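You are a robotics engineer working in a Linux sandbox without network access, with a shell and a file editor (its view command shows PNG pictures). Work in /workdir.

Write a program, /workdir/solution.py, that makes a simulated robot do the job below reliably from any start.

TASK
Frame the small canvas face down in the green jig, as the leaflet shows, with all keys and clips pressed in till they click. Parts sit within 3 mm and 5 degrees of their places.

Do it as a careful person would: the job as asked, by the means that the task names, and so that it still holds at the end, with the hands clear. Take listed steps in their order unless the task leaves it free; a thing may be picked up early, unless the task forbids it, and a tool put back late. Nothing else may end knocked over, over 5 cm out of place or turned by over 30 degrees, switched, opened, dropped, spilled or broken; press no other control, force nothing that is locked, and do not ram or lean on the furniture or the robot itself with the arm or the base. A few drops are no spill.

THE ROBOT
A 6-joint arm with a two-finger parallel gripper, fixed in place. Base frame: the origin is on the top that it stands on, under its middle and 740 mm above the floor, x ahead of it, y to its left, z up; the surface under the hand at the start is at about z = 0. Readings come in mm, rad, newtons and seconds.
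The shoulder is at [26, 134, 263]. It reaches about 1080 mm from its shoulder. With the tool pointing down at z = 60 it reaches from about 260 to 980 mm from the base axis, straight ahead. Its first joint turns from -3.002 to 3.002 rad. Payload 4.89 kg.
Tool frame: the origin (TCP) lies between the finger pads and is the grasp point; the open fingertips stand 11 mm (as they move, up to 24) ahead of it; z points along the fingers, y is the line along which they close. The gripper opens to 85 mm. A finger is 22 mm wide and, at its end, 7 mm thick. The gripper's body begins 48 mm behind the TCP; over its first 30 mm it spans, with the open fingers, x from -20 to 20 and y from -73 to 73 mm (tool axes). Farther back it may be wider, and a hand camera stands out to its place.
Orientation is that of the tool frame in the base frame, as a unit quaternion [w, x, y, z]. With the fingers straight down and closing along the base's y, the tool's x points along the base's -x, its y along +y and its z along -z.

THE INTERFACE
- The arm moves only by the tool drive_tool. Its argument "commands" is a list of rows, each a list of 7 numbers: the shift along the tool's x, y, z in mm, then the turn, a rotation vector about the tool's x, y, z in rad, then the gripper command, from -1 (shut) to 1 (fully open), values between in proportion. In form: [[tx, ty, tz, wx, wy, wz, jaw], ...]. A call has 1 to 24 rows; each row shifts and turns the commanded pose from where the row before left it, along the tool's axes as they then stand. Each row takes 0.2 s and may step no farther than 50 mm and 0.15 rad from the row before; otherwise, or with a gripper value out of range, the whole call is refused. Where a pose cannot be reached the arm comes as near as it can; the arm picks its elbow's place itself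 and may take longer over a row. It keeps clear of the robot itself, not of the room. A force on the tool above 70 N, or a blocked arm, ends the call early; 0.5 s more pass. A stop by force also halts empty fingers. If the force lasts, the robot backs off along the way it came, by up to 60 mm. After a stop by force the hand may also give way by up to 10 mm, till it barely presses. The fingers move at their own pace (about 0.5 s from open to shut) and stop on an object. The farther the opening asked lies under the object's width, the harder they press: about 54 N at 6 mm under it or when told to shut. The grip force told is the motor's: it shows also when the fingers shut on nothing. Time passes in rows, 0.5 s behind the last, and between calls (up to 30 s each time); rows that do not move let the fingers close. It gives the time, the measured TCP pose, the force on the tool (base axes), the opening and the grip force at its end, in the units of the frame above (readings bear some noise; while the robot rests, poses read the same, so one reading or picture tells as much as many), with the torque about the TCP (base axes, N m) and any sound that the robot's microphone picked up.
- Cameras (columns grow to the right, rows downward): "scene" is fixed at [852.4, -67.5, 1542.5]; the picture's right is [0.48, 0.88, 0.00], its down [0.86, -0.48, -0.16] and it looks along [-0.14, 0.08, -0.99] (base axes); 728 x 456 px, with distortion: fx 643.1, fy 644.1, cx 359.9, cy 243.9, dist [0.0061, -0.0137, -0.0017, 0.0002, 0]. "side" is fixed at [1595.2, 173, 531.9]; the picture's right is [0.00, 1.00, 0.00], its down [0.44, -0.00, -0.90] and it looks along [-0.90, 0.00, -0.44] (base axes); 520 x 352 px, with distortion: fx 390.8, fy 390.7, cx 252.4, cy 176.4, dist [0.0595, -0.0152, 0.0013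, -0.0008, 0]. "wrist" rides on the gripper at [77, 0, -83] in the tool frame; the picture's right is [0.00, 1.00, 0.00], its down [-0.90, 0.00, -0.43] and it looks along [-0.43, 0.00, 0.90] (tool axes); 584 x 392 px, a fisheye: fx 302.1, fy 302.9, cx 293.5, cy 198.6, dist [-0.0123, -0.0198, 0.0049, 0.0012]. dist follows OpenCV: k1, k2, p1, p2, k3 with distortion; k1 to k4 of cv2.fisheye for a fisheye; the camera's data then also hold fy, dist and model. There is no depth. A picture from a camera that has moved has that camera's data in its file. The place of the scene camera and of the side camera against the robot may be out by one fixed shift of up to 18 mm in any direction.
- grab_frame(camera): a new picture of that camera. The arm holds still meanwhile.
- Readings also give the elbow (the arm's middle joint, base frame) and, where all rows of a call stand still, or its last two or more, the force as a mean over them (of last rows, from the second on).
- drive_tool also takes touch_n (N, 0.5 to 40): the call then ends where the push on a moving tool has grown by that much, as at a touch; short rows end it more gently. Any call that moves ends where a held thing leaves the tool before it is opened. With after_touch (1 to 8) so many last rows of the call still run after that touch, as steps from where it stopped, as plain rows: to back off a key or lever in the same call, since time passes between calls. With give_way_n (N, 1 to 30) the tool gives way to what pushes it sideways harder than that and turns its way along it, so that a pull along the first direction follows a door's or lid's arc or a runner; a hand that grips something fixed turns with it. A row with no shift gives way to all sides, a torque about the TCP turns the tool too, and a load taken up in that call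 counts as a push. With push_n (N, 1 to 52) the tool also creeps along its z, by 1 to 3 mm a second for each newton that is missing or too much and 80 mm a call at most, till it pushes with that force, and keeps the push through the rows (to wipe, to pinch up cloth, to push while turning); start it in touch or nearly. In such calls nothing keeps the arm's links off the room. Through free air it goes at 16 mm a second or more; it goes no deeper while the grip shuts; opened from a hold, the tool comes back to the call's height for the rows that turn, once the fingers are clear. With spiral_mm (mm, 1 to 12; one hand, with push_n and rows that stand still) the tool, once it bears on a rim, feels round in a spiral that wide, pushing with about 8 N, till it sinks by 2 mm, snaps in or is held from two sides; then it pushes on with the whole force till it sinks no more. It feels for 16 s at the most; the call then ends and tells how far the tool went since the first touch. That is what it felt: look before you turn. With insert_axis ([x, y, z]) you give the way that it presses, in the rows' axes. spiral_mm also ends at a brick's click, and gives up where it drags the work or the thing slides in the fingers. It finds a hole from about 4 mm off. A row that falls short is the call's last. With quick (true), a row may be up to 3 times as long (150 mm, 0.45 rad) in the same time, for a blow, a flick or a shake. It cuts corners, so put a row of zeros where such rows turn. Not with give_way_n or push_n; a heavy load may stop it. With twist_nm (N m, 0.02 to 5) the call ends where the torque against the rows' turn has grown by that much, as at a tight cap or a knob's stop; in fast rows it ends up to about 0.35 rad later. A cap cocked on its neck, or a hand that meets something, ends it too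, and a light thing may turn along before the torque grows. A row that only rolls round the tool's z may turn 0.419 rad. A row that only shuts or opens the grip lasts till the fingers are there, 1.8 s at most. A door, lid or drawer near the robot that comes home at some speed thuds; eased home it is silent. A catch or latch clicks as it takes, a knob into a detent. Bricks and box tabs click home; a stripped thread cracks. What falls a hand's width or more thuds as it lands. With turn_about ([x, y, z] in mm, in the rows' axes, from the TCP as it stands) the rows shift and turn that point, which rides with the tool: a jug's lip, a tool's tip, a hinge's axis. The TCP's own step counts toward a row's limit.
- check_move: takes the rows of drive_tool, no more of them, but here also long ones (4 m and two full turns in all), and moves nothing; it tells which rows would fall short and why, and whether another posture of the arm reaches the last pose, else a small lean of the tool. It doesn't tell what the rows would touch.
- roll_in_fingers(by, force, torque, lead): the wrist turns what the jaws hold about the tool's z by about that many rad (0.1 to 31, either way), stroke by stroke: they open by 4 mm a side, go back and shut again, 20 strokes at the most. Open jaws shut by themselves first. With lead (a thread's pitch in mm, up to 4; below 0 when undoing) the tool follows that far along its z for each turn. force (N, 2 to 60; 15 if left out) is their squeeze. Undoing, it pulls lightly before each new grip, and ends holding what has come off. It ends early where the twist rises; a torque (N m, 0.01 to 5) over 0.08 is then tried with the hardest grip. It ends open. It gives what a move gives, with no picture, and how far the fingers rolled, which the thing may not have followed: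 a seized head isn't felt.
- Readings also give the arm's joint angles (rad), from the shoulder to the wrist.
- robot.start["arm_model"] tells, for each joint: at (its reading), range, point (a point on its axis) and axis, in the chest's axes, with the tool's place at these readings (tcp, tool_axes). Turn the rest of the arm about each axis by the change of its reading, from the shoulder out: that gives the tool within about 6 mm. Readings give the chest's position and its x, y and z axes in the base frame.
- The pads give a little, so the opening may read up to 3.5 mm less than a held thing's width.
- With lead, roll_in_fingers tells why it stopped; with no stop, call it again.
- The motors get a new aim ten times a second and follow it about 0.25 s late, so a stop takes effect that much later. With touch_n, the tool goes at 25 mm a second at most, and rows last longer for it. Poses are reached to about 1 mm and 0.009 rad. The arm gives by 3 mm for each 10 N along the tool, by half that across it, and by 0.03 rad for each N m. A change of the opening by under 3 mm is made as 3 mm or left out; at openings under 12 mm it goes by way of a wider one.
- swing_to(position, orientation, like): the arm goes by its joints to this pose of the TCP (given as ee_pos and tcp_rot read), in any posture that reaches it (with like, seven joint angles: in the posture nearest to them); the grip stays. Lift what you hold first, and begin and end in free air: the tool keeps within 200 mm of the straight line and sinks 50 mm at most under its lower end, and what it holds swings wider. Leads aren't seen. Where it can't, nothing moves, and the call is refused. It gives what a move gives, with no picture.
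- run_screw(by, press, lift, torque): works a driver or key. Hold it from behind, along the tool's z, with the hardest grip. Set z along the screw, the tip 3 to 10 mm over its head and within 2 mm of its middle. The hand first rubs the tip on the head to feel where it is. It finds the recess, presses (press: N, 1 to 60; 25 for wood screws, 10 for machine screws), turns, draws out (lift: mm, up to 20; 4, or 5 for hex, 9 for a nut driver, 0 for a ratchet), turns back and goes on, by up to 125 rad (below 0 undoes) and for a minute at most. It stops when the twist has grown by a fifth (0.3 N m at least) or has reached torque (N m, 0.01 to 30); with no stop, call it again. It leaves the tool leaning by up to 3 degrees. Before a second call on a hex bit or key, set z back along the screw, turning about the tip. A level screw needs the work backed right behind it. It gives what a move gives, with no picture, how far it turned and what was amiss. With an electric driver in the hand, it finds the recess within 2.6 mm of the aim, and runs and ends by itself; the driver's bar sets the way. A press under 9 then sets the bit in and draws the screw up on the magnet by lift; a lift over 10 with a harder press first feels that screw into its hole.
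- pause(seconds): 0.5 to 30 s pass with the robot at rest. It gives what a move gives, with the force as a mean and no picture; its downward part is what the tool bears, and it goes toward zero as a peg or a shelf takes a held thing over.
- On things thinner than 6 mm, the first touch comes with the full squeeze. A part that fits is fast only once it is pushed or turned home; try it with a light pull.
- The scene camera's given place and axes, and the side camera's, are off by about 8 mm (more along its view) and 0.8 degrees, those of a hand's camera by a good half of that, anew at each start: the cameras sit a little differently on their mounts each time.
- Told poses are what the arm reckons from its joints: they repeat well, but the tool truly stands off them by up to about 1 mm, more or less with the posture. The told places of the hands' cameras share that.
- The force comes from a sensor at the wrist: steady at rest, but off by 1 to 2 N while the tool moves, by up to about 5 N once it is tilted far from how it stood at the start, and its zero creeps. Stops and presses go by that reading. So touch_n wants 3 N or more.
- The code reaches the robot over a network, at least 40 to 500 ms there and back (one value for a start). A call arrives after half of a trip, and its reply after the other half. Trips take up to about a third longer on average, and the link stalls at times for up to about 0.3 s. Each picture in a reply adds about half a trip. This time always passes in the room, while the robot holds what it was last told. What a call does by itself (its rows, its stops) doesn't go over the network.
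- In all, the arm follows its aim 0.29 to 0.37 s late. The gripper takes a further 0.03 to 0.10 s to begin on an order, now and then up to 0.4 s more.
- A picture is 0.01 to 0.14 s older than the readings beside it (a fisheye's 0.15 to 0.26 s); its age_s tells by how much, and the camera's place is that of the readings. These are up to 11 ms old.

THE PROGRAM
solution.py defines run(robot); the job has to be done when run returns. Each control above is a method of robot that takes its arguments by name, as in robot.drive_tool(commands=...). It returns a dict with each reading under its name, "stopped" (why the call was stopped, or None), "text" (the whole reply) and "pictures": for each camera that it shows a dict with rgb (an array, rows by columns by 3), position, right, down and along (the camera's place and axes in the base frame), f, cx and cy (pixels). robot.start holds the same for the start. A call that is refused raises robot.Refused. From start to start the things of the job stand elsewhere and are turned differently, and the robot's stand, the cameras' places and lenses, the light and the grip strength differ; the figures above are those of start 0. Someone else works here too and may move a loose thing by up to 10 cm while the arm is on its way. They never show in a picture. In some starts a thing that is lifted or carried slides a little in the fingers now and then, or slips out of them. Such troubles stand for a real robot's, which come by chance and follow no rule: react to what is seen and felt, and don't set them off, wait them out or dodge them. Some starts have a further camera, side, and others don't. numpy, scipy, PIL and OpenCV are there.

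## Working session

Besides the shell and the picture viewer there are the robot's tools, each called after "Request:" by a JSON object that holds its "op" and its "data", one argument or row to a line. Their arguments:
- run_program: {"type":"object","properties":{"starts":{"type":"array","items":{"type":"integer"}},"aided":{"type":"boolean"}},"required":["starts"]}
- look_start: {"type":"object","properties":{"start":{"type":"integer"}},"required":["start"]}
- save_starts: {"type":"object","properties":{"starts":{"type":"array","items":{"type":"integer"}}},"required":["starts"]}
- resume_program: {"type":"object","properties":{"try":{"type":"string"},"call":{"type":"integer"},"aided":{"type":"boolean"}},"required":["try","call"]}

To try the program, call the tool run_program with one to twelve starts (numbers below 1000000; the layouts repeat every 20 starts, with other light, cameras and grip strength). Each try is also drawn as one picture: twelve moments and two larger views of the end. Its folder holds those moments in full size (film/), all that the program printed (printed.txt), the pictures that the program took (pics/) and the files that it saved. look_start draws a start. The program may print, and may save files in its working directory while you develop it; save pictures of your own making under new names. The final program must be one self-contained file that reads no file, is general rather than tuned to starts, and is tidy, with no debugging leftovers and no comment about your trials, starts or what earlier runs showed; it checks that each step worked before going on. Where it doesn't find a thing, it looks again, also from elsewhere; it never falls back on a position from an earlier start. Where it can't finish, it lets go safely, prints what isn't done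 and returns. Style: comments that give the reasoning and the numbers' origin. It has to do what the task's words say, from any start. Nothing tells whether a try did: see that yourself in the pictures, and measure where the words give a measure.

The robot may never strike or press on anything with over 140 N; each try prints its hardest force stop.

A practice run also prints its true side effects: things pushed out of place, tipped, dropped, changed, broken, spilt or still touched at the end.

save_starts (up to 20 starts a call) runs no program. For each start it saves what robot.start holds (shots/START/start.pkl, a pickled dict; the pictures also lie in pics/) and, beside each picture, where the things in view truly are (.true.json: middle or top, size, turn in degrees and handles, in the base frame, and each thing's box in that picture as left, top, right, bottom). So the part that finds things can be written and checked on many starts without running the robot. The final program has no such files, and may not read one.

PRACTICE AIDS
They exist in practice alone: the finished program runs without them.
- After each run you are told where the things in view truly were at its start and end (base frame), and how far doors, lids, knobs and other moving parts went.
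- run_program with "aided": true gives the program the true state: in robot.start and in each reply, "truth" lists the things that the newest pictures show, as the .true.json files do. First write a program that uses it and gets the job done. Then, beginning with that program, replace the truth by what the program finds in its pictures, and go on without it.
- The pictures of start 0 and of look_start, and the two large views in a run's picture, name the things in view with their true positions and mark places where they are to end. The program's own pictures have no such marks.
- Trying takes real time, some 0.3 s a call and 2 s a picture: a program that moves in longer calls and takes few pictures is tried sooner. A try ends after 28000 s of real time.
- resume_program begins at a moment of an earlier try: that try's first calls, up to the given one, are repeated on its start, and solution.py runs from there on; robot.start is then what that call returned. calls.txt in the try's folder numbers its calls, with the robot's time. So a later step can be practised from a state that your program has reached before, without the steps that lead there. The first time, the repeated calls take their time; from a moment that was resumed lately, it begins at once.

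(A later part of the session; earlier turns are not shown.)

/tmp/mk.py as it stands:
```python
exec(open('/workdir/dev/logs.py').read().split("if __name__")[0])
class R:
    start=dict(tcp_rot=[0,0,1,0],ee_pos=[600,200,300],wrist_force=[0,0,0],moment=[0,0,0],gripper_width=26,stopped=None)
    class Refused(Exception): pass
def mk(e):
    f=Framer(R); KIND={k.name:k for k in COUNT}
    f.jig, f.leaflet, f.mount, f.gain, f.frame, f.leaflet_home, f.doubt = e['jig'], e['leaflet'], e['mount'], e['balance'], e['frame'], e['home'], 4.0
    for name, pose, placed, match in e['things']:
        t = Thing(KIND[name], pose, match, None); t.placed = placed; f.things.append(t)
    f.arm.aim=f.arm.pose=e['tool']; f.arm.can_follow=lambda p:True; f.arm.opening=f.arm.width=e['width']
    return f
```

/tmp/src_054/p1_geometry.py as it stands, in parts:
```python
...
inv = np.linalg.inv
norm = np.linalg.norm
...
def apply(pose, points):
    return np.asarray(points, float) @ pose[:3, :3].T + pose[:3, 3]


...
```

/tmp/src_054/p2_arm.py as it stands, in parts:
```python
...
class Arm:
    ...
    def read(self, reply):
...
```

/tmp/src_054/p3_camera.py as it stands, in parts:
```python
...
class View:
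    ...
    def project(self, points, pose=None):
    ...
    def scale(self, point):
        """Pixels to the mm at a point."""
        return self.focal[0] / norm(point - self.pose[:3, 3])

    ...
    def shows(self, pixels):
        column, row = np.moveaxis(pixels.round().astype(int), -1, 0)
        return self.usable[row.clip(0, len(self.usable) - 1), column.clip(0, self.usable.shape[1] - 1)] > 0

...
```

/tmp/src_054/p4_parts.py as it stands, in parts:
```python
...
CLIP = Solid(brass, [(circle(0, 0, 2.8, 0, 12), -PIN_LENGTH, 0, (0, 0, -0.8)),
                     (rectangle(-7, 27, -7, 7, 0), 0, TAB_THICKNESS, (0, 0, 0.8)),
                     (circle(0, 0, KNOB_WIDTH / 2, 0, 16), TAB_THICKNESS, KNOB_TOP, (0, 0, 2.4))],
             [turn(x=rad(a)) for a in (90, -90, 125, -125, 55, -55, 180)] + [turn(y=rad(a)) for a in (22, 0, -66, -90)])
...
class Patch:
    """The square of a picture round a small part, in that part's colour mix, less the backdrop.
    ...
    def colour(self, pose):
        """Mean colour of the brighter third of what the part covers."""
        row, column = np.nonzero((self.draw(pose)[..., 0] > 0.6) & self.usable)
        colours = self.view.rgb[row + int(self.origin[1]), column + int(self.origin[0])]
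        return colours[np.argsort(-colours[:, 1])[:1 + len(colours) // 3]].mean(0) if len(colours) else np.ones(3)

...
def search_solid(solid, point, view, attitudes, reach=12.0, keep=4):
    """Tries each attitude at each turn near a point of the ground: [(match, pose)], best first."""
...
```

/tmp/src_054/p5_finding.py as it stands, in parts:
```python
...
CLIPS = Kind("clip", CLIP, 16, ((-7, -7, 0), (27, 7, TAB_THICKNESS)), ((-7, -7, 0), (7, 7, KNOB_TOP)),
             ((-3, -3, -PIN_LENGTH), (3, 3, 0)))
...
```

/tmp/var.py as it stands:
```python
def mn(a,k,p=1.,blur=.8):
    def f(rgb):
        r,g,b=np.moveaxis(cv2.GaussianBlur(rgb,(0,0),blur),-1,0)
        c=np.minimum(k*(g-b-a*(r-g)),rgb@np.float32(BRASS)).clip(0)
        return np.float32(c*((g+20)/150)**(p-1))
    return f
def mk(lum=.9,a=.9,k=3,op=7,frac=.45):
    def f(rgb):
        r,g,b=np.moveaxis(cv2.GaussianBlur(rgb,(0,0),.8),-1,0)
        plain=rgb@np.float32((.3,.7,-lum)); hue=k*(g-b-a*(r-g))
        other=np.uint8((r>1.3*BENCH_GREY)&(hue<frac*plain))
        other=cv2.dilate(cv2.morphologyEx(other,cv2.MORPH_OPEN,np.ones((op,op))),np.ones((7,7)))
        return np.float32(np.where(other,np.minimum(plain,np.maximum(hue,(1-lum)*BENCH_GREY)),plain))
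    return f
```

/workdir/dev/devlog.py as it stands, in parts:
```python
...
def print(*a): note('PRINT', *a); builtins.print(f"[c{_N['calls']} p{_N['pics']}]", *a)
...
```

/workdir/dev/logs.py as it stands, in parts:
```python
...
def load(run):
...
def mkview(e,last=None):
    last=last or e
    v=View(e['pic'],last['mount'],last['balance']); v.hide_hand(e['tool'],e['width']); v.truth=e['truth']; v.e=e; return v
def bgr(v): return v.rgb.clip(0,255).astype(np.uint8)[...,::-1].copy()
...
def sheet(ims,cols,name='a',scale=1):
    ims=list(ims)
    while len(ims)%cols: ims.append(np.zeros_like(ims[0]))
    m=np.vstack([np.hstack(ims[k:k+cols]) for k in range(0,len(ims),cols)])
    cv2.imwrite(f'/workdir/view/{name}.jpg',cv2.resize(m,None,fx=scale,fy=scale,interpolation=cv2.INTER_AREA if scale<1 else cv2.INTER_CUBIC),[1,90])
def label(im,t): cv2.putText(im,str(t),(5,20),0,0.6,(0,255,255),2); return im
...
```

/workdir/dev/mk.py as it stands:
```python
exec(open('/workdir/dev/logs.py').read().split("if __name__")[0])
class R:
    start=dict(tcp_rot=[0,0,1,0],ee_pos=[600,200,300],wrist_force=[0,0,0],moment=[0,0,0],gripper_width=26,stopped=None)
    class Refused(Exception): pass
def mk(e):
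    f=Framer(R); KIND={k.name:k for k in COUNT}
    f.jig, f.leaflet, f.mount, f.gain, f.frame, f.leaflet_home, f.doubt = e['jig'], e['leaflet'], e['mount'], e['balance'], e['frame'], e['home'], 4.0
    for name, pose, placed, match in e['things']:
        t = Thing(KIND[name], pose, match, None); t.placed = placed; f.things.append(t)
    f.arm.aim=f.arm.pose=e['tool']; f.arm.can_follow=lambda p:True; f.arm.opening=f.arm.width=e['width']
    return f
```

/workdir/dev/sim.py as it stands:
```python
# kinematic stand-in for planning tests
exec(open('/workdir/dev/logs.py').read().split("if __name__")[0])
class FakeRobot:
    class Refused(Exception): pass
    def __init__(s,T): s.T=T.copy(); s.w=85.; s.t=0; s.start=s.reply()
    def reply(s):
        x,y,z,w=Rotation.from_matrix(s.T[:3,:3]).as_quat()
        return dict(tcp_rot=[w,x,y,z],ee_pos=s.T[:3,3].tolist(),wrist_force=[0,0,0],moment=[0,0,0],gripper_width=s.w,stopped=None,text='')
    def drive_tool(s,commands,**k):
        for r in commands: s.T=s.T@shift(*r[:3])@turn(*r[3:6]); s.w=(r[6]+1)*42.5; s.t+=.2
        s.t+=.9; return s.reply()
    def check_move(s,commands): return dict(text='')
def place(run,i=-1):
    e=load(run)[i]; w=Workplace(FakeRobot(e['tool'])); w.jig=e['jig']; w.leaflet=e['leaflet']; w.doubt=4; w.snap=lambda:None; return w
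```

Request:
{"op": "run_program", "data": {
  "starts": [83,84,85,86,87,88,89,90,92,93,94,95]
}}

```text
start 83: the program ran to its end; ended at 2214 s after 1149 calls; force stops 0; side effects: none; picture: runs/055_start83/film.png
truly, at the start (base frame, mm): long frame moulding middle [409.0, -15.0, 12.0], turned 137.0 degrees; short frame moulding middle [318.0, -176.0, 12.0], turned 132.0 degrees; long frame moulding middle [323.0, -67.0, 12.0], turned -49.0 degrees; short frame moulding middle [231.0, -244.0, 12.0], turned -58.0 degrees; small canvas middle [865.0, 347.0, 9.0], turned 44.0 degrees; dovetail key middle [492.0, 308.0, 8.0], turned 71.0 degrees; canvas clip middle [455.0, 497.0, 7.0], turned 23.0 degrees; dovetail key middle [552.0, 405.0, 8.0], turned -131.0 degrees; canvas clip middle [796.0, 489.0, 7.0], turned -42.0 degrees; dovetail key middle [684.0, 315.0, 8.0], turned 42.0 degrees; canvas clip middle [613.0, 654.0, 7.0], turned 99.0 degrees; dovetail key middle [837.0, 634.0, 8.0], turned -113.0 degrees; canvas clip middle [927.0, 541.0, 7.0], turned -34.0 degrees; leaflet middle [297.0, 334.0, 133.0], turned 48.0 degrees
truly, at the end (base frame, mm): long frame moulding middle [489.0, 219.0, 24.0], turned -135.0 degrees; short frame moulding middle [658.0, 240.0, 24.0], turned 135.0 degrees; long frame moulding middle [636.0, 72.0, 24.0], turned 45.0 degrees; short frame moulding middle [467.0, 50.0, 24.0], turned -45.0 degrees; small canvas middle [562.0, 146.0, 27.0], turned 45.0 degrees; dovetail key middle [737.0, 167.0, 28.0], turned 45.0 degrees; canvas clip middle [652.0, 234.0, 37.0], turned 134.0 degrees; dovetail key middle [584.0, 319.0, 28.0], turned 135.0 degrees; canvas clip middle [495.0, 214.0,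 37.0], turned -135.0 degrees; dovetail key middle [541.0, -29.0, 28.0], turned -45.0 degrees; canvas clip middle [613.0, 654.0, 7.0], turned 99.0 degrees; dovetail key middle [389.0, 124.0, 28.0], turned -136.0 degrees; canvas clip middle [630.0, 78.0, 37.0], turned 45.0 degrees; leaflet middle [294.0, 336.0, 133.0], turned 48.0 degrees
[c557 p61] trying again: a clip was not where it had been
[c561 p62] trying again: a clip was not where it had been
[c644 p71] trying again: a clip was not where it had been
[c648 p72] trying again: a clip was not where it had been
[c689 p77] trying again: a clip was not where it had been
[c693 p78] trying again: a clip was not where it had been
[c760 p87] trying again: a clip was not where it had been
[c768 p89] trying again: a clip was not where it had been
[c777 p91] trying again: a clip was not where it had been
[c864 p102] trying again: a clip was not where it had been
[c872 p104] trying again: a clip was not where it had been
[c876 p105] trying again: a clip was not where it had been
[c975 p118] trying again: what seemed to be a clip does not look like one
[c979 p119] trying again: a clip was not where it had been
[c999 p124] trying again: a clip was not where it had been
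[c1007 p126] trying again: a clip was not where it had been
[c1015 p128] trying again: what seemed to be a clip does not look like one
[c1019 p129] trying again: a clip was not where it had been
[c1023 p130] trying again: a clip was not where it had been
[c1027 p131] trying again: a clip was not where it had been
[c1035 p133] trying again: a clip was not where it had been
[c1069 p141] trying again: a clip was not where it had been
[c1074 p142] trying again: a clip was not where it had been
[c1083 p144] trying again: what seemed to be a clip does not look like one
[c1087 p145] trying again: a clip was not where it had been
[c1091 p146] trying again: a clip was not where it had been
[c1099 p148] trying again: what seemed to be a clip does not look like one
[c1107 p150] trying again: what seemed to be a clip does not look like one
[c1111 p151] trying again: a clip was not where it had been
[c1119 p153] trying again: what seemed to be a clip does not look like one
[c1123 p154] trying again: a clip was not where it had been
[c1127 p155] trying again: a clip was not where it had been
[c1127 p155] giving up: a clip was not where it had been
[c1149 p158] not done: clip
[c1149 p158] robot 2214 s, real 2446 s, cpu 340 s

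start 84: the program ran to its end; ended at 1676 s after 1073 calls; force stops 0; side effects: none; picture: runs/055_start84/film.png
truly, at the start (base frame, mm): long frame moulding middle [397.0, 0.0, 12.0], turned 134.0 degrees; short frame moulding middle [295.0, -144.0, 12.0], turned 133.0 degrees; long frame moulding middle [348.0, -76.0, 12.0], turned -41.0 degrees; short frame moulding middle [278.0, -290.0, 12.0], turned -32.0 degrees; small canvas middle [917.0, 339.0, 9.0], turned -145.0 degrees; dovetail key middle [653.0, 364.0, 8.0], turned -10.0 degrees; canvas clip middle [501.0, 469.0, 7.0], turned 49.0 degrees; dovetail key middle [842.0, 476.0, 8.0], turned -50.0 degrees; canvas clip middle [707.0, 644.0, 7.0], turned -109.0 degrees; dovetail key middle [888.0, 545.0, 8.0], turned 97.0 degrees; canvas clip middle [811.0, 193.0, 7.0], turned 69.0 degrees; dovetail key middle [505.0, 575.0, 8.0], turned 30.0 degrees; canvas clip middle [765.0, 409.0, 7.0], turned -133.0 degrees; leaflet middle [297.0, 297.0, 133.0], turned 41.0 degrees; clip holder middle [728.0, 488.0, 8.0], turned 45.0 degrees
truly, at the end (base frame, mm): long frame moulding middle [671.0, 35.0, 24.0], turned 45.0 degrees; short frame moulding middle [503.0, 14.0, 24.0], turned -45.0 degrees; long frame moulding middle [523.0, 183.0, 24.0], turned -135.0 degrees; short frame moulding middle [693.0, 204.0, 24.0], turned 135.0 degrees; small canvas middle [597.0, 109.0, 27.0], turned 45.0 degrees; dovetail key middle [619.0, 283.0, 28.0], turned -45.0 degrees; canvas clip middle [687.0, 198.0, 37.0], turned 134.0 degrees; dovetail key middle [771.0, 130.0, 28.0], turned -47.0 degrees; canvas clip middle [529.0, 177.0, 37.0], turned -135.0 degrees; dovetail key middle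 [423.0, 88.0, 28.0], turned 45.0 degrees; canvas clip middle [665.0, 41.0, 37.0], turned 46.0 degrees; dovetail key middle [576.0, -65.0, 28.0], turned -43.0 degrees; canvas clip middle [509.0, 20.0, 37.0], turned -45.0 degrees; leaflet middle [296.0, 299.0, 133.0], turned 41.0 degrees
[c142 p23] trying again: stopped in row 5: the held thing left the tool; the commanded pose is now the measured one
[c469 p50] trying again: stopped in row 7: the held thing left the tool; the commanded pose is now the measured one
[c742 p75] trying again: stopped in row 12: the held thing left the tool; the commanded pose is now the measured one
[c1073 p101] the canvas is framed
[c1073 p101] robot 1676 s, real 1941 s, cpu 153 s

start 85: the program ran to its end; ended at 1424 s after 892 calls; force stops 0; side effects: none; picture: runs/055_start85/film.png
truly, at the start (base frame, mm): long frame moulding middle [418.0, -32.0, 12.0], turned -43.0 degrees; short frame moulding middle [366.0, -205.0, 12.0], turned 141.0 degrees; long frame moulding middle [402.0, -109.0, 12.0], turned -44.0 degrees; short frame moulding middle [215.0, -228.0, 12.0], turned -40.0 degrees; small canvas middle [917.0, 346.0, 9.0], turned 39.0 degrees; dovetail key middle [494.0, 330.0, 8.0], turned -20.0 degrees; canvas clip middle [762.0, 434.0, 7.0], turned -97.0 degrees; dovetail key middle [715.0, 293.0, 8.0], turned 30.0 degrees; canvas clip middle [597.0, 450.0, 7.0], turned 140.0 degrees; dovetail key middle [545.0, 588.0, 8.0], turned -75.0 degrees; canvas clip middle [566.0, 529.0, 7.0], turned -126.0 degrees; dovetail key middle [694.0, 334.0, 8.0], turned 135.0 degrees; canvas clip middle [788.0, 644.0, 7.0], turned -57.0 degrees; leaflet middle [337.0, 370.0, 133.0], turned 45.0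 degrees
truly, at the end (base frame, mm): long frame moulding middle [672.0, 36.0, 24.0], turned 45.0 degrees; short frame moulding middle [693.0, 205.0, 24.0], turned 135.0 degrees; long frame moulding middle [523.0, 184.0, 24.0], turned -135.0 degrees; short frame moulding middle [502.0, 15.0, 24.0], turned -45.0 degrees; small canvas middle [597.0, 110.0, 27.0], turned -135.0 degrees; dovetail key middle [576.0, -64.0, 28.0], turned -44.0 degrees; canvas clip middle [529.0, 178.0, 37.0], turned -135.0 degrees; dovetail key middle [772.0, 131.0, 28.0], turned 45.0 degrees; canvas clip middle [666.0, 42.0, 37.0], turned 45.0 degrees; dovetail key middle [423.0, 89.0, 28.0], turned -135.0 degrees; canvas clip middle [687.0, 199.0, 37.0], turned 133.0 degrees; dovetail key middle [619.0, 284.0, 28.0], turned 135.0 degrees; canvas clip middle [508.0, 21.0, 37.0], turned -45.0 degrees; leaflet middle [336.0, 372.0, 133.0], turned 45.0 degrees; clip holder middle [728.0, 488.0, 8.0], turned 45.0 degrees
[c344 p41] trying again: a key was not where it had been
[c537 p59] trying again: a clip was not where it had been
[c892 p89] the canvas is framed
[c892 p89] robot 1424 s, real 1680 s, cpu 129 s

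start 86: the program ran to its end; ended at 1179 s after 844 calls; force stops 0; side effects: none; picture: runs/055_start86/film.png
truly, at the start (base frame, mm): long frame moulding middle [292.0, 162.0, 12.0], turned -178.0 degrees; short frame moulding middle [379.0, 12.0, 12.0], turned -179.0 degrees; long frame moulding middle [339.0, 84.0, 12.0], turned -4.0 degrees; short frame moulding middle [389.0, -88.0, 12.0], turned 17.0 degrees; small canvas middle [430.0, 815.0, 9.0], turned -66.0 degrees; dovetail key middle [512.0, 633.0, 8.0], turned -28.0 degrees; canvas clip middle [434.0, 635.0, 7.0], turned -68.0 degrees; dovetail key middle [331.0, 621.0, 8.0], turned 121.0 degrees; canvas clip middle [237.0, 875.0, 7.0], turned -157.0 degrees; dovetail key middle [20.0, 736.0, 8.0], turned 114.0 degrees; canvas clip middle [141.0, 499.0, 7.0], turned 57.0 degrees; dovetail key middle [241.0, 665.0, 8.0], turned -160.0 degrees; canvas clip middle [267.0, 721.0, 7.0], turned -75.0 degrees; leaflet middle [-24.0, 400.0, 133.0], turned 90.0 degrees; clip holder middle [170.0, 760.0, 8.0], turned 90.0 degrees
truly, at the end (base frame, mm): long frame moulding middle [241.0, 400.0, 24.0], turned -90.0 degrees; short frame moulding middle [345.0, 535.0, 24.0], turned 180.0 degrees; long frame moulding middle [450.0, 400.0, 24.0], turned 90.0 degrees; short frame moulding middle [346.0, 266.0, 24.0], turned 0.0 degrees; small canvas middle [344.0, 401.0, 27.0], turned 90.0 degrees; dovetail key middle [237.0, 538.0, 28.0], turned 0.0 degrees; canvas clip middle [441.0, 400.0, 37.0], turned 92.0 degrees; dovetail key middle [237.0, 262.0, 28.0], turned 89.0 degrees; canvas clip middle [346.0, 274.0, 37.0], turned 0.0 degrees; dovetail key middle [453.0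, 538.0, 28.0], turned 90.0 degrees; canvas clip middle [345.0, 526.0, 37.0], turned -180.0 degrees; dovetail key middle [454.0, 262.0, 28.0], turned -180.0 degrees; canvas clip middle [249.0, 401.0, 37.0], turned -89.0 degrees; leaflet middle [-26.0, 400.0, 133.0], turned 90.0 degrees; clip holder middle [170.0, 760.0, 8.0], turned 90.0 degrees
[c844 p81] the canvas is framed
[c844 p81] robot 1179 s, real 1497 s, cpu 116 s

start 87: the program ran to its end; ended at 1398 s after 1041 calls; force stops 2, the hardest at 70 N; side effects: none; picture: runs/055_start87/film.png
truly, at the start (base frame, mm): long frame moulding middle [356.0, 168.0, 12.0], turned -173.0 degrees; short frame moulding middle [339.0, -2.0, 12.0], turned 179.0 degrees; long frame moulding middle [378.0, 75.0, 12.0], turned -5.0 degrees; short frame moulding middle [379.0, -104.0, 12.0], turned -16.0 degrees; small canvas middle [400.0, 809.0, 9.0], turned 91.0 degrees; dovetail key middle [477.0, 635.0, 8.0], turned -69.0 degrees; canvas clip middle [149.0, 414.0, 7.0], turned -80.0 degrees; dovetail key middle [279.0, 799.0, 8.0], turned 97.0 degrees; canvas clip middle [53.0, 695.0, 7.0], turned -40.0 degrees; dovetail key middle [153.0, 566.0, 8.0], turned -16.0 degrees; canvas clip middle [173.0, 744.0, 17.0], turned 74.0 degrees; dovetail key middle [209.0, 833.0, 8.0], turned -75.0 degrees; canvas clip middle [292.0, 618.0, 7.0], turned -93.0 degrees
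truly, at the end (base frame, mm): long frame moulding middle [241.0, 399.0, 24.0], turned -90.0 degrees; short frame moulding middle [345.0, 534.0, 24.0], turned -180.0 degrees; long frame moulding middle [450.0, 400.0, 24.0], turned 90.0 degrees; short frame moulding middle [346.0, 265.0, 24.0], turned 0.0 degrees; small canvas middle [345.0, 399.0, 27.0], turned 90.0 degrees; dovetail key middle [453.0, 538.0, 28.0], turned -90.0 degrees; canvas clip middle [249.0, 399.0, 37.0], turned -90.0 degrees; dovetail key middle [454.0, 262.0, 28.0], turned 0.0 degrees; canvas clip middle [441.0, 400.0, 37.0], turned 90.0 degrees; dovetail key middle [237.0, 538.0, 28.0], turned -1.0 degrees; canvas clip middle [346.0, 274.0, 37.0], turned -1.0 degrees; dovetail key middle [238.0, 261.0, 28.0], turned -90.0 degrees; canvas clip middle [345.0, 526.0, 37.0], turned -179.0 degrees; leaflet middle [-17.0, 401.0, 133.0], turned 90.0 degrees; clip holder middle [153.0, 748.0, 8.0], turned 90.0 degrees
[c183 p27] trying again: stopped in row 5: the held thing left the tool; the commanded pose is now the measured one
[c212 p30] trying again: stopped in row 10: the held thing left the tool; the commanded pose is now the measured one
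[c227 p33] trying again: a short moulding was not where it had been
[c374 p46] trying again: stopped in row 12: the held thing left the tool; the commanded pose is now the measured one
[c431 p53] trying again: a clip was not where it had been
[c709 p77] trying again: stopped in row 6: the held thing left the tool; the commanded pose is now the measured one
[c878 p91] trying again: a clip was not where it had been
[c1041 p107] the canvas is framed
[c1041 p107] robot 1398 s, real 1759 s, cpu 175 s

start 88: the program ran to its end; ended at 1586 s after 922 calls; force stops 0; side effects: none; picture: runs/055_start88/film.png
truly, at the start (base frame, mm): long frame moulding middle [458.0, -78.0, 12.0], turned 139.0 degrees; short frame moulding middle [324.0, -170.0, 12.0], turned 135.0 degrees; long frame moulding middle [373.0, -101.0, 12.0], turned -47.0 degrees; short frame moulding middle [258.0, -190.0, 12.0], turned 135.0 degrees; small canvas middle [949.0, 349.0, 9.0], turned -134.0 degrees; dovetail key middle [564.0, 381.0, 8.0], turned -139.0 degrees; canvas clip middle [840.0, 450.0, 7.0], turned -178.0 degrees; dovetail key middle [848.0, 92.0, 8.0], turned 33.0 degrees; canvas clip middle [568.0, 531.0, 7.0], turned 95.0 degrees; dovetail key middle [852.0, 221.0, 8.0], turned -155.0 degrees; canvas clip middle [699.0, 353.0, 7.0], turned -19.0 degrees; dovetail key middle [870.0, 568.0, 8.0], turned 118.0 degrees; canvas clip middle [636.0, 612.0, 7.0], turned -162.0 degrees; leaflet middle [315.0, 259.0, 133.0], turned 49.0 degrees; clip holder middle [728.0, 488.0, 8.0], turned 45.0 degrees
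truly, at the end (base frame, mm): long frame moulding middle [523.0, 184.0, 24.0], turned -135.0 degrees; short frame moulding middle [693.0, 205.0, 24.0], turned 135.0 degrees; long frame moulding middle [672.0, 36.0, 24.0], turned 45.0 degrees; short frame moulding middle [503.0, 14.0, 24.0], turned -45.0 degrees; small canvas middle [598.0, 109.0, 27.0], turned -135.0 degrees; dovetail key middle [619.0, 284.0, 28.0], turned 134.0 degrees; canvas clip middle [529.0, 178.0, 37.0], turned -136.0 degrees; dovetail key middle [771.0, 132.0, 28.0], turned 45.0 degrees; canvas clip middle [509.0, 20.0, 37.0], turned -45.0 degrees; dovetail key middle [577.0, -64.0, 28.0], turned 134.0 degrees; canvas clip middle [665.0, 42.0, 37.0], turned 47.0 degrees; dovetail key middle [423.0, 89.0, 28.0], turned 45.0 degrees; canvas clip middle [686.0, 200.0, 37.0], turned 134.0 degrees; leaflet middle [313.0, 261.0, 133.0], turned 48.0 degrees
[c922 p86] the canvas is framed
[c922 p86] robot 1585 s, real 1857 s, cpu 110 s

start 89: the program ran to its end; ended at 1427 s after 928 calls; force stops 0; side effects: none; picture: runs/055_start89/film.png
truly, at the start (base frame, mm): long frame moulding middle [323.0, 272.0, 12.0], turned -10.0 degrees; short frame moulding middle [352.0, 109.0, 12.0], turned 180.0 degrees; long frame moulding middle [377.0, 184.0, 12.0], turned 2.0 degrees; short frame moulding middle [393.0, 43.0, 12.0], turned 4.0 degrees; small canvas middle [465.0, 872.0, 9.0], turned -89.0 degrees; dovetail key middle [291.0, 965.0, 8.0], turned 119.0 degrees; canvas clip middle [176.0, 461.0, 7.0], turned 30.0 degrees; dovetail key middle [234.0, 748.0, 8.0], turned 12.0 degrees; canvas clip middle [-17.0, 777.0, 7.0], turned 113.0 degrees; dovetail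 key middle [290.0, 804.0, 8.0], turned 73.0 degrees; canvas clip middle [71.0, 694.0, 7.0], turned 67.0 degrees; dovetail key middle [277.0, 900.0, 8.0], turned -75.0 degrees; canvas clip middle [98.0, 755.0, 7.0], turned -10.0 degrees; leaflet middle [8.0, 430.0, 133.0], turned 97.0 degrees; proof sheet middle [-450.0, 500.0, 160.0], its own corners [[-345.0, 649.0, 160.0], [-555.0, 649.0, 160.0], [-555.0, 352.0, 160.0], [-345.0, 352.0, 160.0]], 100% lying open
truly, at the end (base frame, mm): long frame moulding middle [450.0, 501.0, 24.0], turned 90.0 degrees; short frame moulding middle [345.0, 635.0, 24.0], turned 180.0 degrees; long frame moulding middle [241.0, 500.0, 24.0], turned -90.0 degrees; short frame moulding middle [346.0, 366.0, 24.0], turned 0.0 degrees; small canvas middle [344.0, 500.0, 27.0], turned -90.0 degrees; dovetail key middle [237.0, 362.0, 28.0], turned 90.0 degrees; canvas clip middle [346.0, 375.0, 37.0], turned 0.0 degrees; dovetail key middle [237.0, 638.0, 28.0], turned 0.0 degrees; canvas clip middle [345.0, 626.0, 37.0], turned -180.0 degrees; dovetail key middle [454.0, 363.0, 28.0], turned 1.0 degrees; canvas clip middle [441.0, 500.0, 37.0], turned 91.0 degrees; dovetail key middle [453.0, 639.0, 28.0], turned -89.0 degrees; canvas clip middle [249.0, 500.0, 37.0], turned -90.0 degrees; leaflet middle [3.0, 461.0, 133.0], turned 84.0 degrees
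[c393 p48] trying again: stopped in row 8: the held thing left the tool; the commanded pose is now the measured one
[c824 p85] trying again: stopped in row 12: the held thing left the tool; the commanded pose is now the measured one
[c928 p94] the canvas is framed
[c928 p94] robot 1426 s, real 1664 s, cpu 130 s

start 90: the program ran to its end; ended at 1330 s after 963 calls; force stops 0; side effects: none; picture: runs/055_start90/film.png
truly, at the start (base frame, mm): long frame moulding middle [369.0, 240.0, 12.0], turned 51.0 degrees; short frame moulding middle [289.0, -138.0, 12.0], turned 133.0 degrees; long frame moulding middle [310.0, -18.0, 12.0], turned -57.0 degrees; short frame moulding middle [249.0, -217.0, 12.0], turned -41.0 degrees; small canvas middle [870.0, 380.0, 9.0], turned -132.0 degrees; dovetail key middle [774.0, 237.0, 8.0], turned -179.0 degrees; canvas clip middle [861.0, 606.0, 7.0], turned -4.0 degrees; dovetail key middle [502.0, 389.0, 8.0], turned -122.0 degrees; canvas clip middle [705.0, 640.0, 7.0], turned -41.0 degrees; dovetail key middle [759.0, 499.0, 8.0], turned 124.0 degrees; canvas clip middle [675.0, 396.0, 7.0], turned -92.0 degrees; dovetail key middle [549.0, 493.0, 8.0], turned -57.0 degrees; canvas clip middle [733.0, 441.0, 7.0], turned -138.0 degrees; leaflet middle [280.0, 373.0, 133.0], turned 44.0 degrees
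truly, at the end (base frame, mm): long frame moulding middle [488.0, 219.0, 24.0], turned -135.0 degrees; short frame moulding middle [657.0, 241.0, 24.0], turned 135.0 degrees; long frame moulding middle [636.0, 72.0, 24.0], turned 45.0 degrees; short frame moulding middle [467.0, 50.0, 24.0], turned -45.0 degrees; small canvas middle [562.0, 146.0, 27.0], turned -135.0 degrees; dovetail key middle [583.0, 320.0, 28.0], turned 135.0 degrees; canvas clip middle [473.0, 56.0, 37.0], turned -45.0 degrees; dovetail key middle [541.0, -28.0, 28.0], turned 135.0 degrees; canvas clip middle [651.0, 235.0, 37.0], turned 135.0 degrees; dovetail key middle [388.0, 124.0, 28.0], turned 45.0 degrees; canvas clip middle [630.0, 78.0, 37.0], turned 44.0 degrees; dovetail key middle [736.0, 167.0, 28.0], turned -135.0 degrees; canvas clip middle [494.0, 213.0, 37.0], turned -135.0 degrees; leaflet middle [280.0, 373.0, 133.0], turned 44.0 degrees; clip holder middle [693.0, 523.0, 8.0], turned 45.0 degrees
[c97 p19] trying again: stopped in row 5: the held thing left the tool; the commanded pose is now the measured one
[c486 p51] trying again: stopped in row 10: the held thing left the tool; the commanded pose is now the measured one
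[c685 p69] trying again: what seemed to be a clip does not look like one
[c713 p72] trying again: stopped in row 5: the held thing left the tool; the commanded pose is now the measured one
[c727 p75] trying again: what seemed to be a clip does not look like one
[c878 p88] trying again: what seemed to be a clip does not look like one
[c963 p95] the canvas is framed
[c963 p95] robot 1330 s, real 1623 s, cpu 159 s

start 92: the program ran to its end; ended at 1365 s after 855 calls; force stops 0; side effects: none; picture: runs/055_start92/film.png
truly, at the start (base frame, mm): long frame moulding middle [350.0, 160.0, 12.0], turned 179.0 degrees; short frame moulding middle [391.0, 12.0, 12.0], turned -179.0 degrees; long frame moulding middle [321.0, 94.0, 12.0], turned 2.0 degrees; short frame moulding middle [418.0, -68.0, 12.0], turned -1.0 degrees; small canvas middle [426.0, 749.0, 9.0], turned 90.0 degrees; dovetail key middle [275.0, 779.0, 8.0], turned -113.0 degrees; canvas clip middle [127.0, 443.0, 7.0], turned 154.0 degrees; dovetail key middle [267.0, 670.0, 8.0], turned -61.0 degrees; canvas clip middle [58.0, 892.0, 7.0], turned 76.0 degrees; dovetail key middle [93.0, 716.0, 8.0], turned 96.0 degrees; canvas clip middle [267.0, 586.0, 9.0], turned 70.0 degrees; dovetail key middle [121.0, 561.0, 8.0], turned -150.0 degrees; canvas clip middle [27.0, 685.0, 7.0], turned 128.0 degrees; leaflet middle [-14.0, 410.0, 133.0], turned 91.0 degrees
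truly, at the end (base frame, mm): long frame moulding middle [241.0, 400.0, 24.0], turned -90.0 degrees; short frame moulding middle [346.0, 535.0, 24.0], turned -180.0 degrees; long frame moulding middle [450.0, 400.0, 24.0], turned 90.0 degrees; short frame moulding middle [345.0, 265.0, 24.0], turned 0.0 degrees; small canvas middle [345.0, 399.0, 27.0], turned 90.0 degrees; dovetail key middle [238.0, 262.0, 28.0], turned -90.0 degrees; canvas clip middle [442.0, 401.0, 37.0], turned 88.0 degrees; dovetail key middle [454.0, 538.0, 28.0], turned -91.0 degrees; canvas clip middle [345.0, 274.0, 37.0], turned 0.0 degrees; dovetail key middle [453.0, 262.0, 28.0], turned 0.0 degrees; canvas clip middle [346.0, 526.0, 37.0], turned 180.0 degrees; dovetail key middle [238.0, 538.0, 28.0], turned 179.0 degrees; canvas clip middle [250.0, 400.0, 37.0], turned -89.0 degrees; leaflet middle [-18.0, 411.0, 133.0], turned 90.0 degrees; clip holder middle [170.0, 760.0, 8.0], turned 90.0 degrees
[c855 p84] the canvas is framed
[c855 p84] robot 1364 s, real 1610 s, cpu 127 s

start 93: the program ran to its end; ended at 1628 s after 933 calls; force stops 0; side effects: none; picture: runs/055_start93/film.png
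truly, at the start (base frame, mm): long frame moulding middle [462.0, -79.0, 12.0], turned 131.0 degrees; short frame moulding middle [351.0, -198.0, 12.0], turned 132.0 degrees; long frame moulding middle [398.0, -130.0, 12.0], turned -45.0 degrees; short frame moulding middle [271.0, -259.0, 12.0], turned 130.0 degrees; small canvas middle [867.0, 304.0, 9.0], turned -42.0 degrees; dovetail key middle [686.0, 369.0, 8.0], turned 55.0 degrees; canvas clip middle [636.0, 651.0, 7.0], turned 11.0 degrees; dovetail key middle [666.0, 535.0, 8.0], turned 84.0 degrees; canvas clip middle [559.0, 305.0, 7.0], turned -41.0 degrees; dovetail key middle [970.0, 490.0, 8.0], turned 59.0 degrees; canvas clip middle [613.0, 479.0, 7.0], turned -46.0 degrees; dovetail key middle [879.0, 529.0, 8.0], turned 126.0 degrees; canvas clip middle [599.0, 350.0, 7.0], turned -172.0 degrees; leaflet middle [373.0, 331.0, 133.0], turned 46.0 degrees
truly, at the end (base frame, mm): long frame moulding middle [523.0, 184.0, 24.0], turned -135.0 degrees; short frame moulding middle [693.0, 205.0, 24.0], turned 135.0 degrees; long frame moulding middle [671.0, 35.0, 24.0], turned 45.0 degrees; short frame moulding middle [503.0, 14.0, 24.0], turned -45.0 degrees; small canvas middle [598.0, 111.0, 27.0], turned -135.0 degrees; dovetail key middle [576.0, -65.0, 28.0], turned -45.0 degrees; canvas clip middle [509.0, 20.0, 37.0], turned -46.0 degrees; dovetail key middle [619.0, 284.0, 28.0], turned -45.0 degrees; canvas clip middle [529.0, 178.0, 37.0], turned -134.0 degrees; dovetail key middle [771.0, 131.0, 28.0], turned 45.0 degrees; canvas clip middle [665.0, 41.0, 37.0], turned 45.0 degrees; dovetail key middle [423.0, 88.0, 28.0], turned 45.0 degrees; canvas clip middle [687.0, 199.0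, 37.0], turned 135.0 degrees; leaflet middle [371.0, 333.0, 133.0], turned 45.0 degrees
[c933 p88] the canvas is framed
[c933 p88] robot 1627 s, real 1812 s, cpu 113 s

start 94: the program ran to its end; ended at 1228 s after 806 calls; force stops 0; side effects: none; picture: runs/055_start94/film.png
truly, at the start (base frame, mm): long frame moulding middle [336.0, 269.0, 12.0], turned 176.0 degrees; short frame moulding middle [335.0, 105.0, 12.0], turned -180.0 degrees; long frame moulding middle [335.0, 167.0, 12.0], turned -1.0 degrees; short frame moulding middle [405.0, 23.0, 12.0], turned -11.0 degrees; small canvas middle [386.0, 933.0, 9.0], turned -1.0 degrees; dovetail key middle [177.0, 671.0, 8.0], turned -50.0 degrees; canvas clip middle [267.0, 789.0, 7.0], turned 78.0 degrees; dovetail key middle [35.0, 739.0, 8.0], turned -170.0 degrees; canvas clip middle [97.0, 861.0, 7.0], turned 154.0 degrees; dovetail key middle [128.0, 707.0, 8.0], turned 149.0 degrees; canvas clip middle [211.0, 740.0, 7.0], turned -101.0 degrees; dovetail key middle [429.0, 765.0, 8.0], turned 89.0 degrees; canvas clip middle [139.0, 555.0, 7.0], turned 61.0 degrees; leaflet middle [-5.0, 480.0, 133.0], turned 91.0 degrees
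truly, at the end (base frame, mm): long frame moulding middle [241.0, 499.0, 24.0], turned -90.0 degrees; short frame moulding middle [346.0, 365.0, 24.0], turned 0.0 degrees; long frame moulding middle [450.0, 500.0, 24.0], turned 90.0 degrees; short frame moulding middle [346.0, 635.0, 24.0], turned -180.0 degrees; small canvas middle [345.0, 500.0, 27.0], turned -90.0 degrees; dovetail key middle [453.0, 638.0, 28.0], turned 90.0 degrees; canvas clip middle [345.0, 374.0, 37.0], turned 1.0 degrees; dovetail key middle [238.0, 361.0, 28.0], turned -90.0 degrees; canvas clip middle [345.0, 626.0, 37.0], turned 178.0 degrees; dovetail key middle [238.0, 638.0, 28.0], turned 180.0 degrees; canvas clip middle [250.0, 500.0, 37.0], turned -90.0 degrees; dovetail key middle [454.0, 362.0, 28.0], turned 0.0 degrees; canvas clip middle [442.0, 500.0, 37.0], turned 92.0 degrees; leaflet middle [-5.0, 480.0, 133.0], turned 91.0 degrees; clip holder middle [170.0, 860.0, 8.0], turned 90.0 degrees
[c442 p50] trying again: a canvas was not where it had been
[c806 p80] the canvas is framed
[c806 p80] robot 1227 s, real 1475 s, cpu 115 s

start 95: the program ran to its end; ended at 1393 s after 977 calls; force stops 0; side effects: none; picture: runs/055_start95/film.png
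truly, at the start (base frame, mm): long frame moulding middle [397.0, -14.0, 12.0], turned 129.0 degrees; short frame moulding middle [335.0, -175.0, 12.0], turned 127.0 degrees; long frame moulding middle [404.0, -133.0, 12.0], turned -46.0 degrees; short frame moulding middle [259.0, -264.0, 12.0], turned -28.0 degrees; small canvas middle [913.0, 327.0, 9.0], turned 39.0 degrees; dovetail key middle [809.0, 464.0, 8.0], turned 96.0 degrees; canvas clip middle [569.0, 348.0, 7.0], turned -99.0 degrees; dovetail key middle [879.0, 576.0, 8.0], turned 123.0 degrees; canvas clip middle [789.0, 221.0, 7.0], turned -120.0 degrees; dovetail key middle [850.0, 144.0, 8.0], turned -17.0 degrees; canvas clip middle [581.0, 575.0, 7.0], turned -160.0 degrees; dovetail key middle [585.0, 451.0, 8.0], turned -129.0 degrees; canvas clip middle [502.0, 301.0, 7.0], turned 24.0 degrees; leaflet middle [298.0, 316.0, 133.0], turned 45.0 degrees; clip holder middle [728.0, 488.0, 8.0], turned 45.0 degrees
truly, at the end (base frame, mm): long frame moulding middle [524.0, 184.0, 24.0], turned -135.0 degrees; short frame moulding middle [693.0, 205.0, 24.0], turned 135.0 degrees; long frame moulding middle [672.0, 36.0, 24.0], turned 45.0 degrees; short frame moulding middle [502.0, 14.0, 24.0], turned -45.0 degrees; small canvas middle [597.0, 109.0, 27.0], turned -135.0 degrees; dovetail key middle [772.0, 131.0, 28.0], turned 45.0 degrees; canvas clip middle [665.0, 42.0, 37.0], turned 46.0 degrees; dovetail key middle [423.0, 89.0, 28.0], turned 45.0 degrees; canvas clip middle [529.0, 178.0, 37.0], turned -138.0 degrees; dovetail key middle [576.0, -65.0, 28.0], turned -43.0 degrees; canvas clip middle [508.0, 21.0, 37.0], turned -44.0 degrees; dovetail key middle [619.0, 284.0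, 28.0], turned 134.0 degrees; canvas clip middle [687.0, 199.0, 37.0], turned 135.0 degrees; leaflet middle [296.0, 318.0, 133.0], turned 44.0 degrees; clip holder middle [728.0, 488.0, 8.0], turned 45.0 degrees
[c977 p89] the canvas is framed
[c977 p89] robot 1393 s, real 1628 s, cpu 121 s
```

```bash
cd /workdir; cat > /tmp/v2.py <<'EOF'
exec(open('/workdir/dev/mk.py').read())
L=load('055_start83'); P=np.array([613.,654,7]); ims=[]
print(apply(inv(L[-1]['jig']),P))
for i,e in enumerate(L):
    v=mkview(e); p=v.project(P)
    near=[(round(m,2),apply(pose,CLIPS.middle).round().tolist()) for n,pose,pl,m in L[min(i+1,len(L)-1)]['things'] if norm(pose[:3,3]-P)<40]
    if v.shows(p) and i>9 and ('survey' in e['by'] or 'inspect' in e['by'] or 'search' in e['by']):
        print(i,e['by'][:32],p.round(),round(v.scale(P),2),near)
        c=p.round().astype(int)+100; im=cv2.copyMakeBorder(bgr(v),100,100,100,100,0); r=int(60*v.scale(P))
        ims.append(label(cv2.resize(im[max(c[1]-r,0):c[1]+r,max(c[0]-r,0):c[0]+r],(200,200),interpolation=cv2.INTER_CUBIC),i))
sheet(ims[:16],8)
EOF
export OMP_NUM_THREADS=1; python3 /tmp/v2.py | head -40
```

```text
[394.09 324.63   7.  ]
11 look<survey<set_up<persist<assem [317. 106.] 0.87 []
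12 look<survey<set_up<persist<assem [133. 182.] 0.76 [(np.float64(0.52), [613.0, 655.0, 7.0])]
13 look<survey<set_up<persist<assem [62. 64.] 0.59 [(np.float64(0.52), [613.0, 655.0, 7.0])]
46 look<inspect<fetch<fill<next_par [ 50. 287.] 1.09 [(np.float64(0.52), [613.0, 655.0, 7.0])]
59 look<inspect<fetch<fill<next_par [518. 170.] 0.9 [(np.float64(0.52), [613.0, 655.0, 7.0])]
60 look<search_near<inspect<fetch<f [471. 166.] 0.74 [(np.float64(0.52), [613.0, 655.0, 7.0])]
62 look<survey<search<fetch<fill<ne [524.  80.] 0.61 [(np.float64(0.52), [613.0, 655.0, 7.0])]
69 look<survey<search<fetch<fill<ne [525.  79.] 0.61 [(np.float64(0.52), [613.0, 655.0, 7.0])]
82 look<inspect<fetch<fill<next_par [114. 272.] 1.25 [(np.float64(0.52), [613.0, 655.0, 7.0])]
83 look<size_up<inspect<fetch<fill< [37. 59.] 1.69 [(np.float64(0.52), [613.0, 655.0, 7.0])]
85 look<inspect<fetch<fill<next_par [158. 272.] 1.37 [(np.float64(0.52), [613.0, 655.0, 7.0])]
86 look<search_near<inspect<fetch<f [215. 224.] 0.83 [(np.float64(0.95), [613.0, 654.0, 7.0])]
88 look<search_near<inspect<fetch<f [214. 223.] 0.83 []
91 look<survey<search<fetch<fill<ne [242. 170.] 0.87 []
92 look<survey<search<fetch<fill<ne [315. 326.] 0.75 []
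94 look<size_up<inspect<fetch<fill< [269. 322.] 0.81 []
99 look<survey<search<fetch<fill<ne [ 75. 258.] 0.61 [(np.float64(0.95), [614.0, 655.0, 7.0])]
101 look<search_near<inspect<fetch<f [216. 224.] 0.83 [(np.float64(0.83), [613.0, 654.0, 7.0])]
102 look<inspect<fetch<fill<next_par [303. 165.] 1.64 []
103 look<search_near<inspect<fetch<f [300. 162.] 0.88 []
105 look<survey<search<fetch<fill<ne [243. 172.] 0.87 [(np.float64(0.6), [613.0, 654.0, 7.0])]
106 look<survey<search<fetch<fill<ne [316. 325.] 0.75 [(np.float64(0.6), [613.0, 654.0, 7.0])]
108 look<size_up<inspect<fetch<fill< [316. 275.] 1.17 [(np.float64(0.6), [613.0, 654.0, 7.0])]
114 look<survey<search<fetch<fill<ne [330. 115.] 0.87 [(np.float64(0.63), [613.0, 655.0, 7.0])]
115 look<survey<search<fetch<fill<ne [133. 140.] 0.76 [(np.float64(0.59), [613.0, 655.0, 7.0])]
128 look<inspect<fetch<fill<next_par [490. 253.] 1.23 [(np.float64(0.59), [613.0, 655.0, 7.0])]
130 look<inspect<fetch<fill<next_par [298. 164.] 1.65 [(np.float64(0.59), [613.0, 655.0, 7.0])]
132 look<inspect<fetch<fill<next_par [539. 381.] 0.68 [(np.float64(0.59), [613.0, 655.0, 7.0])]
135 look<survey<search<fetch<fill<ne [537. 241.] 0.52 [(np.float64(0.59), [613.0, 655.0, 7.0])]
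153 look<inspect<fetch<fill<next_par [492. 255.] 1.23 [(np.float64(0.59), [613.0, 655.0, 7.0])]
```

View /workdir/view/a.jpg

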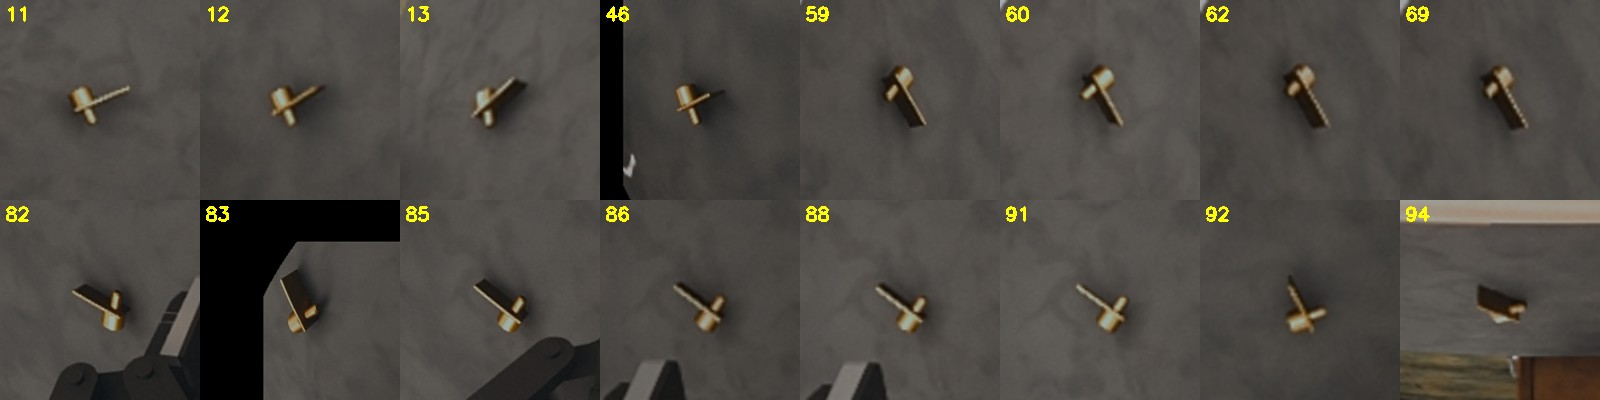

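View /workdir/runs/054_start71/pics/000_scene.png

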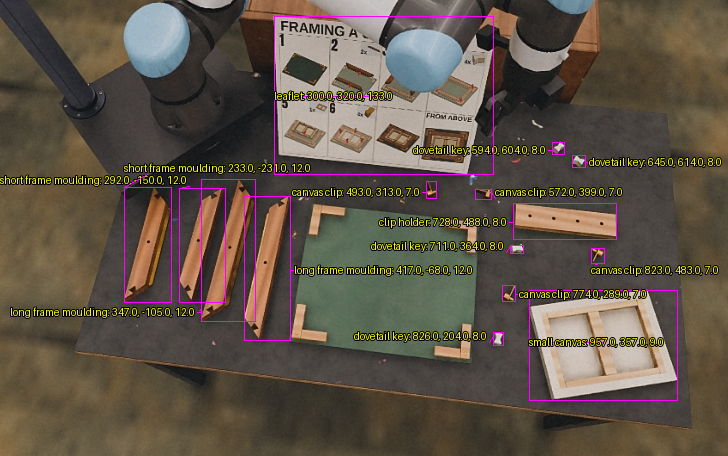

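```bash
cd /workdir; cat > /tmp/v3.py <<'EOF'
exec(open('/workdir/dev/mk.py').read())
L=load('055_start83'); print(L[-1]['balance'])
for P,idx in ((np.array([613.,654,0]),(11,12,46,86,87,88,102,103,105,130)),(np.array([796.,489,0]),(11,12,13,59,60,61,63,64)),(np.array([927.,541,0]),(12,13,70,71,72,73))):
  for i in idx:
    v=mkview(L[i])
    if not v.shows(v.project(P)): continue
    m,pose=search_solid(CLIP,P,v,CLIP.attitudes)[0]
    r,g,b=Patch(v,CLIP,apply(pose,CLIPS.middle),22).colour(pose)+1
    print(i,L[i]['by'][5:18],round(v.scale(P),2),f"{m:.2f}",int(r),int(g),int(b),f"hue {(g-b-0.6*(r-b))/max(r-b,50):.2f} sat {(r-b)/g:.2f}")
EOF
python3 /tmp/v3.py; cat dev/clipbench.py
```

```text
[0.62 0.68 0.73]
11 survey<set_up 0.86 0.93 159 159 134 hue 0.20 sat 0.15
12 survey<set_up 0.75 0.92 156 151 122 hue 0.18 sat 0.23
46 inspect<fetch 1.07 0.93 155 144 115 hue 0.10 sat 0.28
86 search_near<i 0.82 0.95 148 135 111 hue 0.04 sat 0.27
88 search_near<i 0.82 0.92 157 154 128 hue 0.17 sat 0.19
102 inspect<fetch 1.58 0.92 159 158 131 hue 0.20 sat 0.18
103 search_near<i 0.86 0.93 160 161 132 hue 0.24 sat 0.17
105 survey<search 0.85 0.93 158 153 127 hue 0.14 sat 0.20
130 inspect<fetch 1.59 0.85 159 157 129 hue 0.21 sat 0.19
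11 survey<set_up 0.69 0.94 148 138 110 hue 0.09 sat 0.27
12 survey<set_up 0.85 0.90 156 145 110 hue 0.16 sat 0.31
13 survey<set_up 0.79 0.94 158 156 128 hue 0.21 sat 0.19
63 inspect<fetch 1.59 0.88 159 153 126 hue 0.14 sat 0.22
64 size_up<inspe 1.84 0.84 156 147 119 hue 0.12 sat 0.26
12 survey<set_up 0.82 0.90 157 154 128 hue 0.18 sat 0.19
72 inspect<fetch 1.6 0.88 158 150 122 hue 0.13 sat 0.24
73 size_up<inspe 1.84 0.83 159 157 132 hue 0.18 sat 0.17
exec(open('dev/sim.py').read())
from multiprocessing import Pool
KIND={k.name:k for k in COUNT}
S=pickle.load(open('/tmp/clipset.pkl','rb'))
def gam(p,a,b,k,off=10):
    def f(rgb):
        r,g,bl=np.moveaxis((cv2.GaussianBlur(rgb,(0,0),.6)+off)**p if p else np.log(cv2.GaussianBlur(rgb,(0,0),.6)+off),-1,0)
        return np.float32(k*np.minimum(g-bl-a*(r-g),b*(r-bl)).clip(0))
    return f
if os.path.exists('/tmp/var.py'): exec(open('/tmp/var.py').read())
def one(k):
    e=S[k]; v=mkview(e); w=Workplace(FakeRobot(e['tool'])); w.jig=e['jig']; w.leaflet=e['leaflet']; w.doubt=4
    for n,p,pl,m in e['things']:
        t=Thing(KIND[n],p,m,None); t.placed=pl
        if pl or not t.kind.small: w.things.append(t)
    w.update(v,[CLIPS]); F=[t for t in w.things if t.view is v]; res=[]; used=[]
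    for t in e['truth']:
        if t['name']!='canvas clip': continue
        P=np.array(t['centre'],float)
        if any(th.placed and th.kind is CLIPS and norm(th.point-P)<15 for th in w.things): continue
        sight=(P-v.pose[:3,3])/norm(P-v.pose[:3,3]); c=[f for f in F if norm(np.cross(f.point-P,sight))<14]; used+=c
        ray=np.linspace(P,v.pose[:3,3],60)
        good=v.shows(v.project(P+lattice([-22,0,22],[-22,0,22],[0]))).all() and norm((P-v.pose[:3,3])[:2])<.75*v.pose[2,3] and min(b.gap(ray).min() for b in leaflet_boxes(w.leaflet,10)+[BASE_PLATE])>6
        if good: res.append(('T',k,P,c[0].match if c else 0,norm((c[0].point-P)[:2]) if c else 0,t['tilt'],v.scale(P),c[0].pose if c else None))
    res+=[('F',k,f.point,f.match,0,0,v.scale(f.point),f.pose) for f in F if f not in used]
    return res
def bench(name,idx):
    t0=time.time()
    with Pool(2) as p: R=sum(p.map(one,idx,4),[])
    pickle.dump(R,open(f'/tmp/bench_{name}.pkl','wb'))
    s=f"{name} {time.time()-t0:.0f}s"
    for lab,sel in (('flat',lambda r:abs(r[5]-90)<8 and r[2][2]<10),('odd',lambda r:not(abs(r[5]-90)<8 and r[2][2]<10))):
        m=np.array([r[3] for r in R if r[0]=='T' and sel(r)]); er=[r[4] for r in R if r[0]=='T' and sel(r) and r[3]]
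        s+=f" | {lab} n{len(m)} miss {np.sum(m==0)} <.8 {np.sum(m<.8)} <.9 {np.sum(m<.9)} err {np.median(er):.1f}/{np.percentile(er,95):.1f}"
    m=np.array([r[3] for r in R if r[0]=='F']); print(s,f"| false {len(m)} >.75 {np.sum(m>.75)} >.85 {np.sum(m>.85)}",flush=True)
if __name__=='__main__':
    cv2.setNumThreads(1); idx=range(0,len(S),int(sys.argv[1]))
    for name in sys.argv[2:]:
        if name!='src': exec(name)
        bench(name,idx)
```

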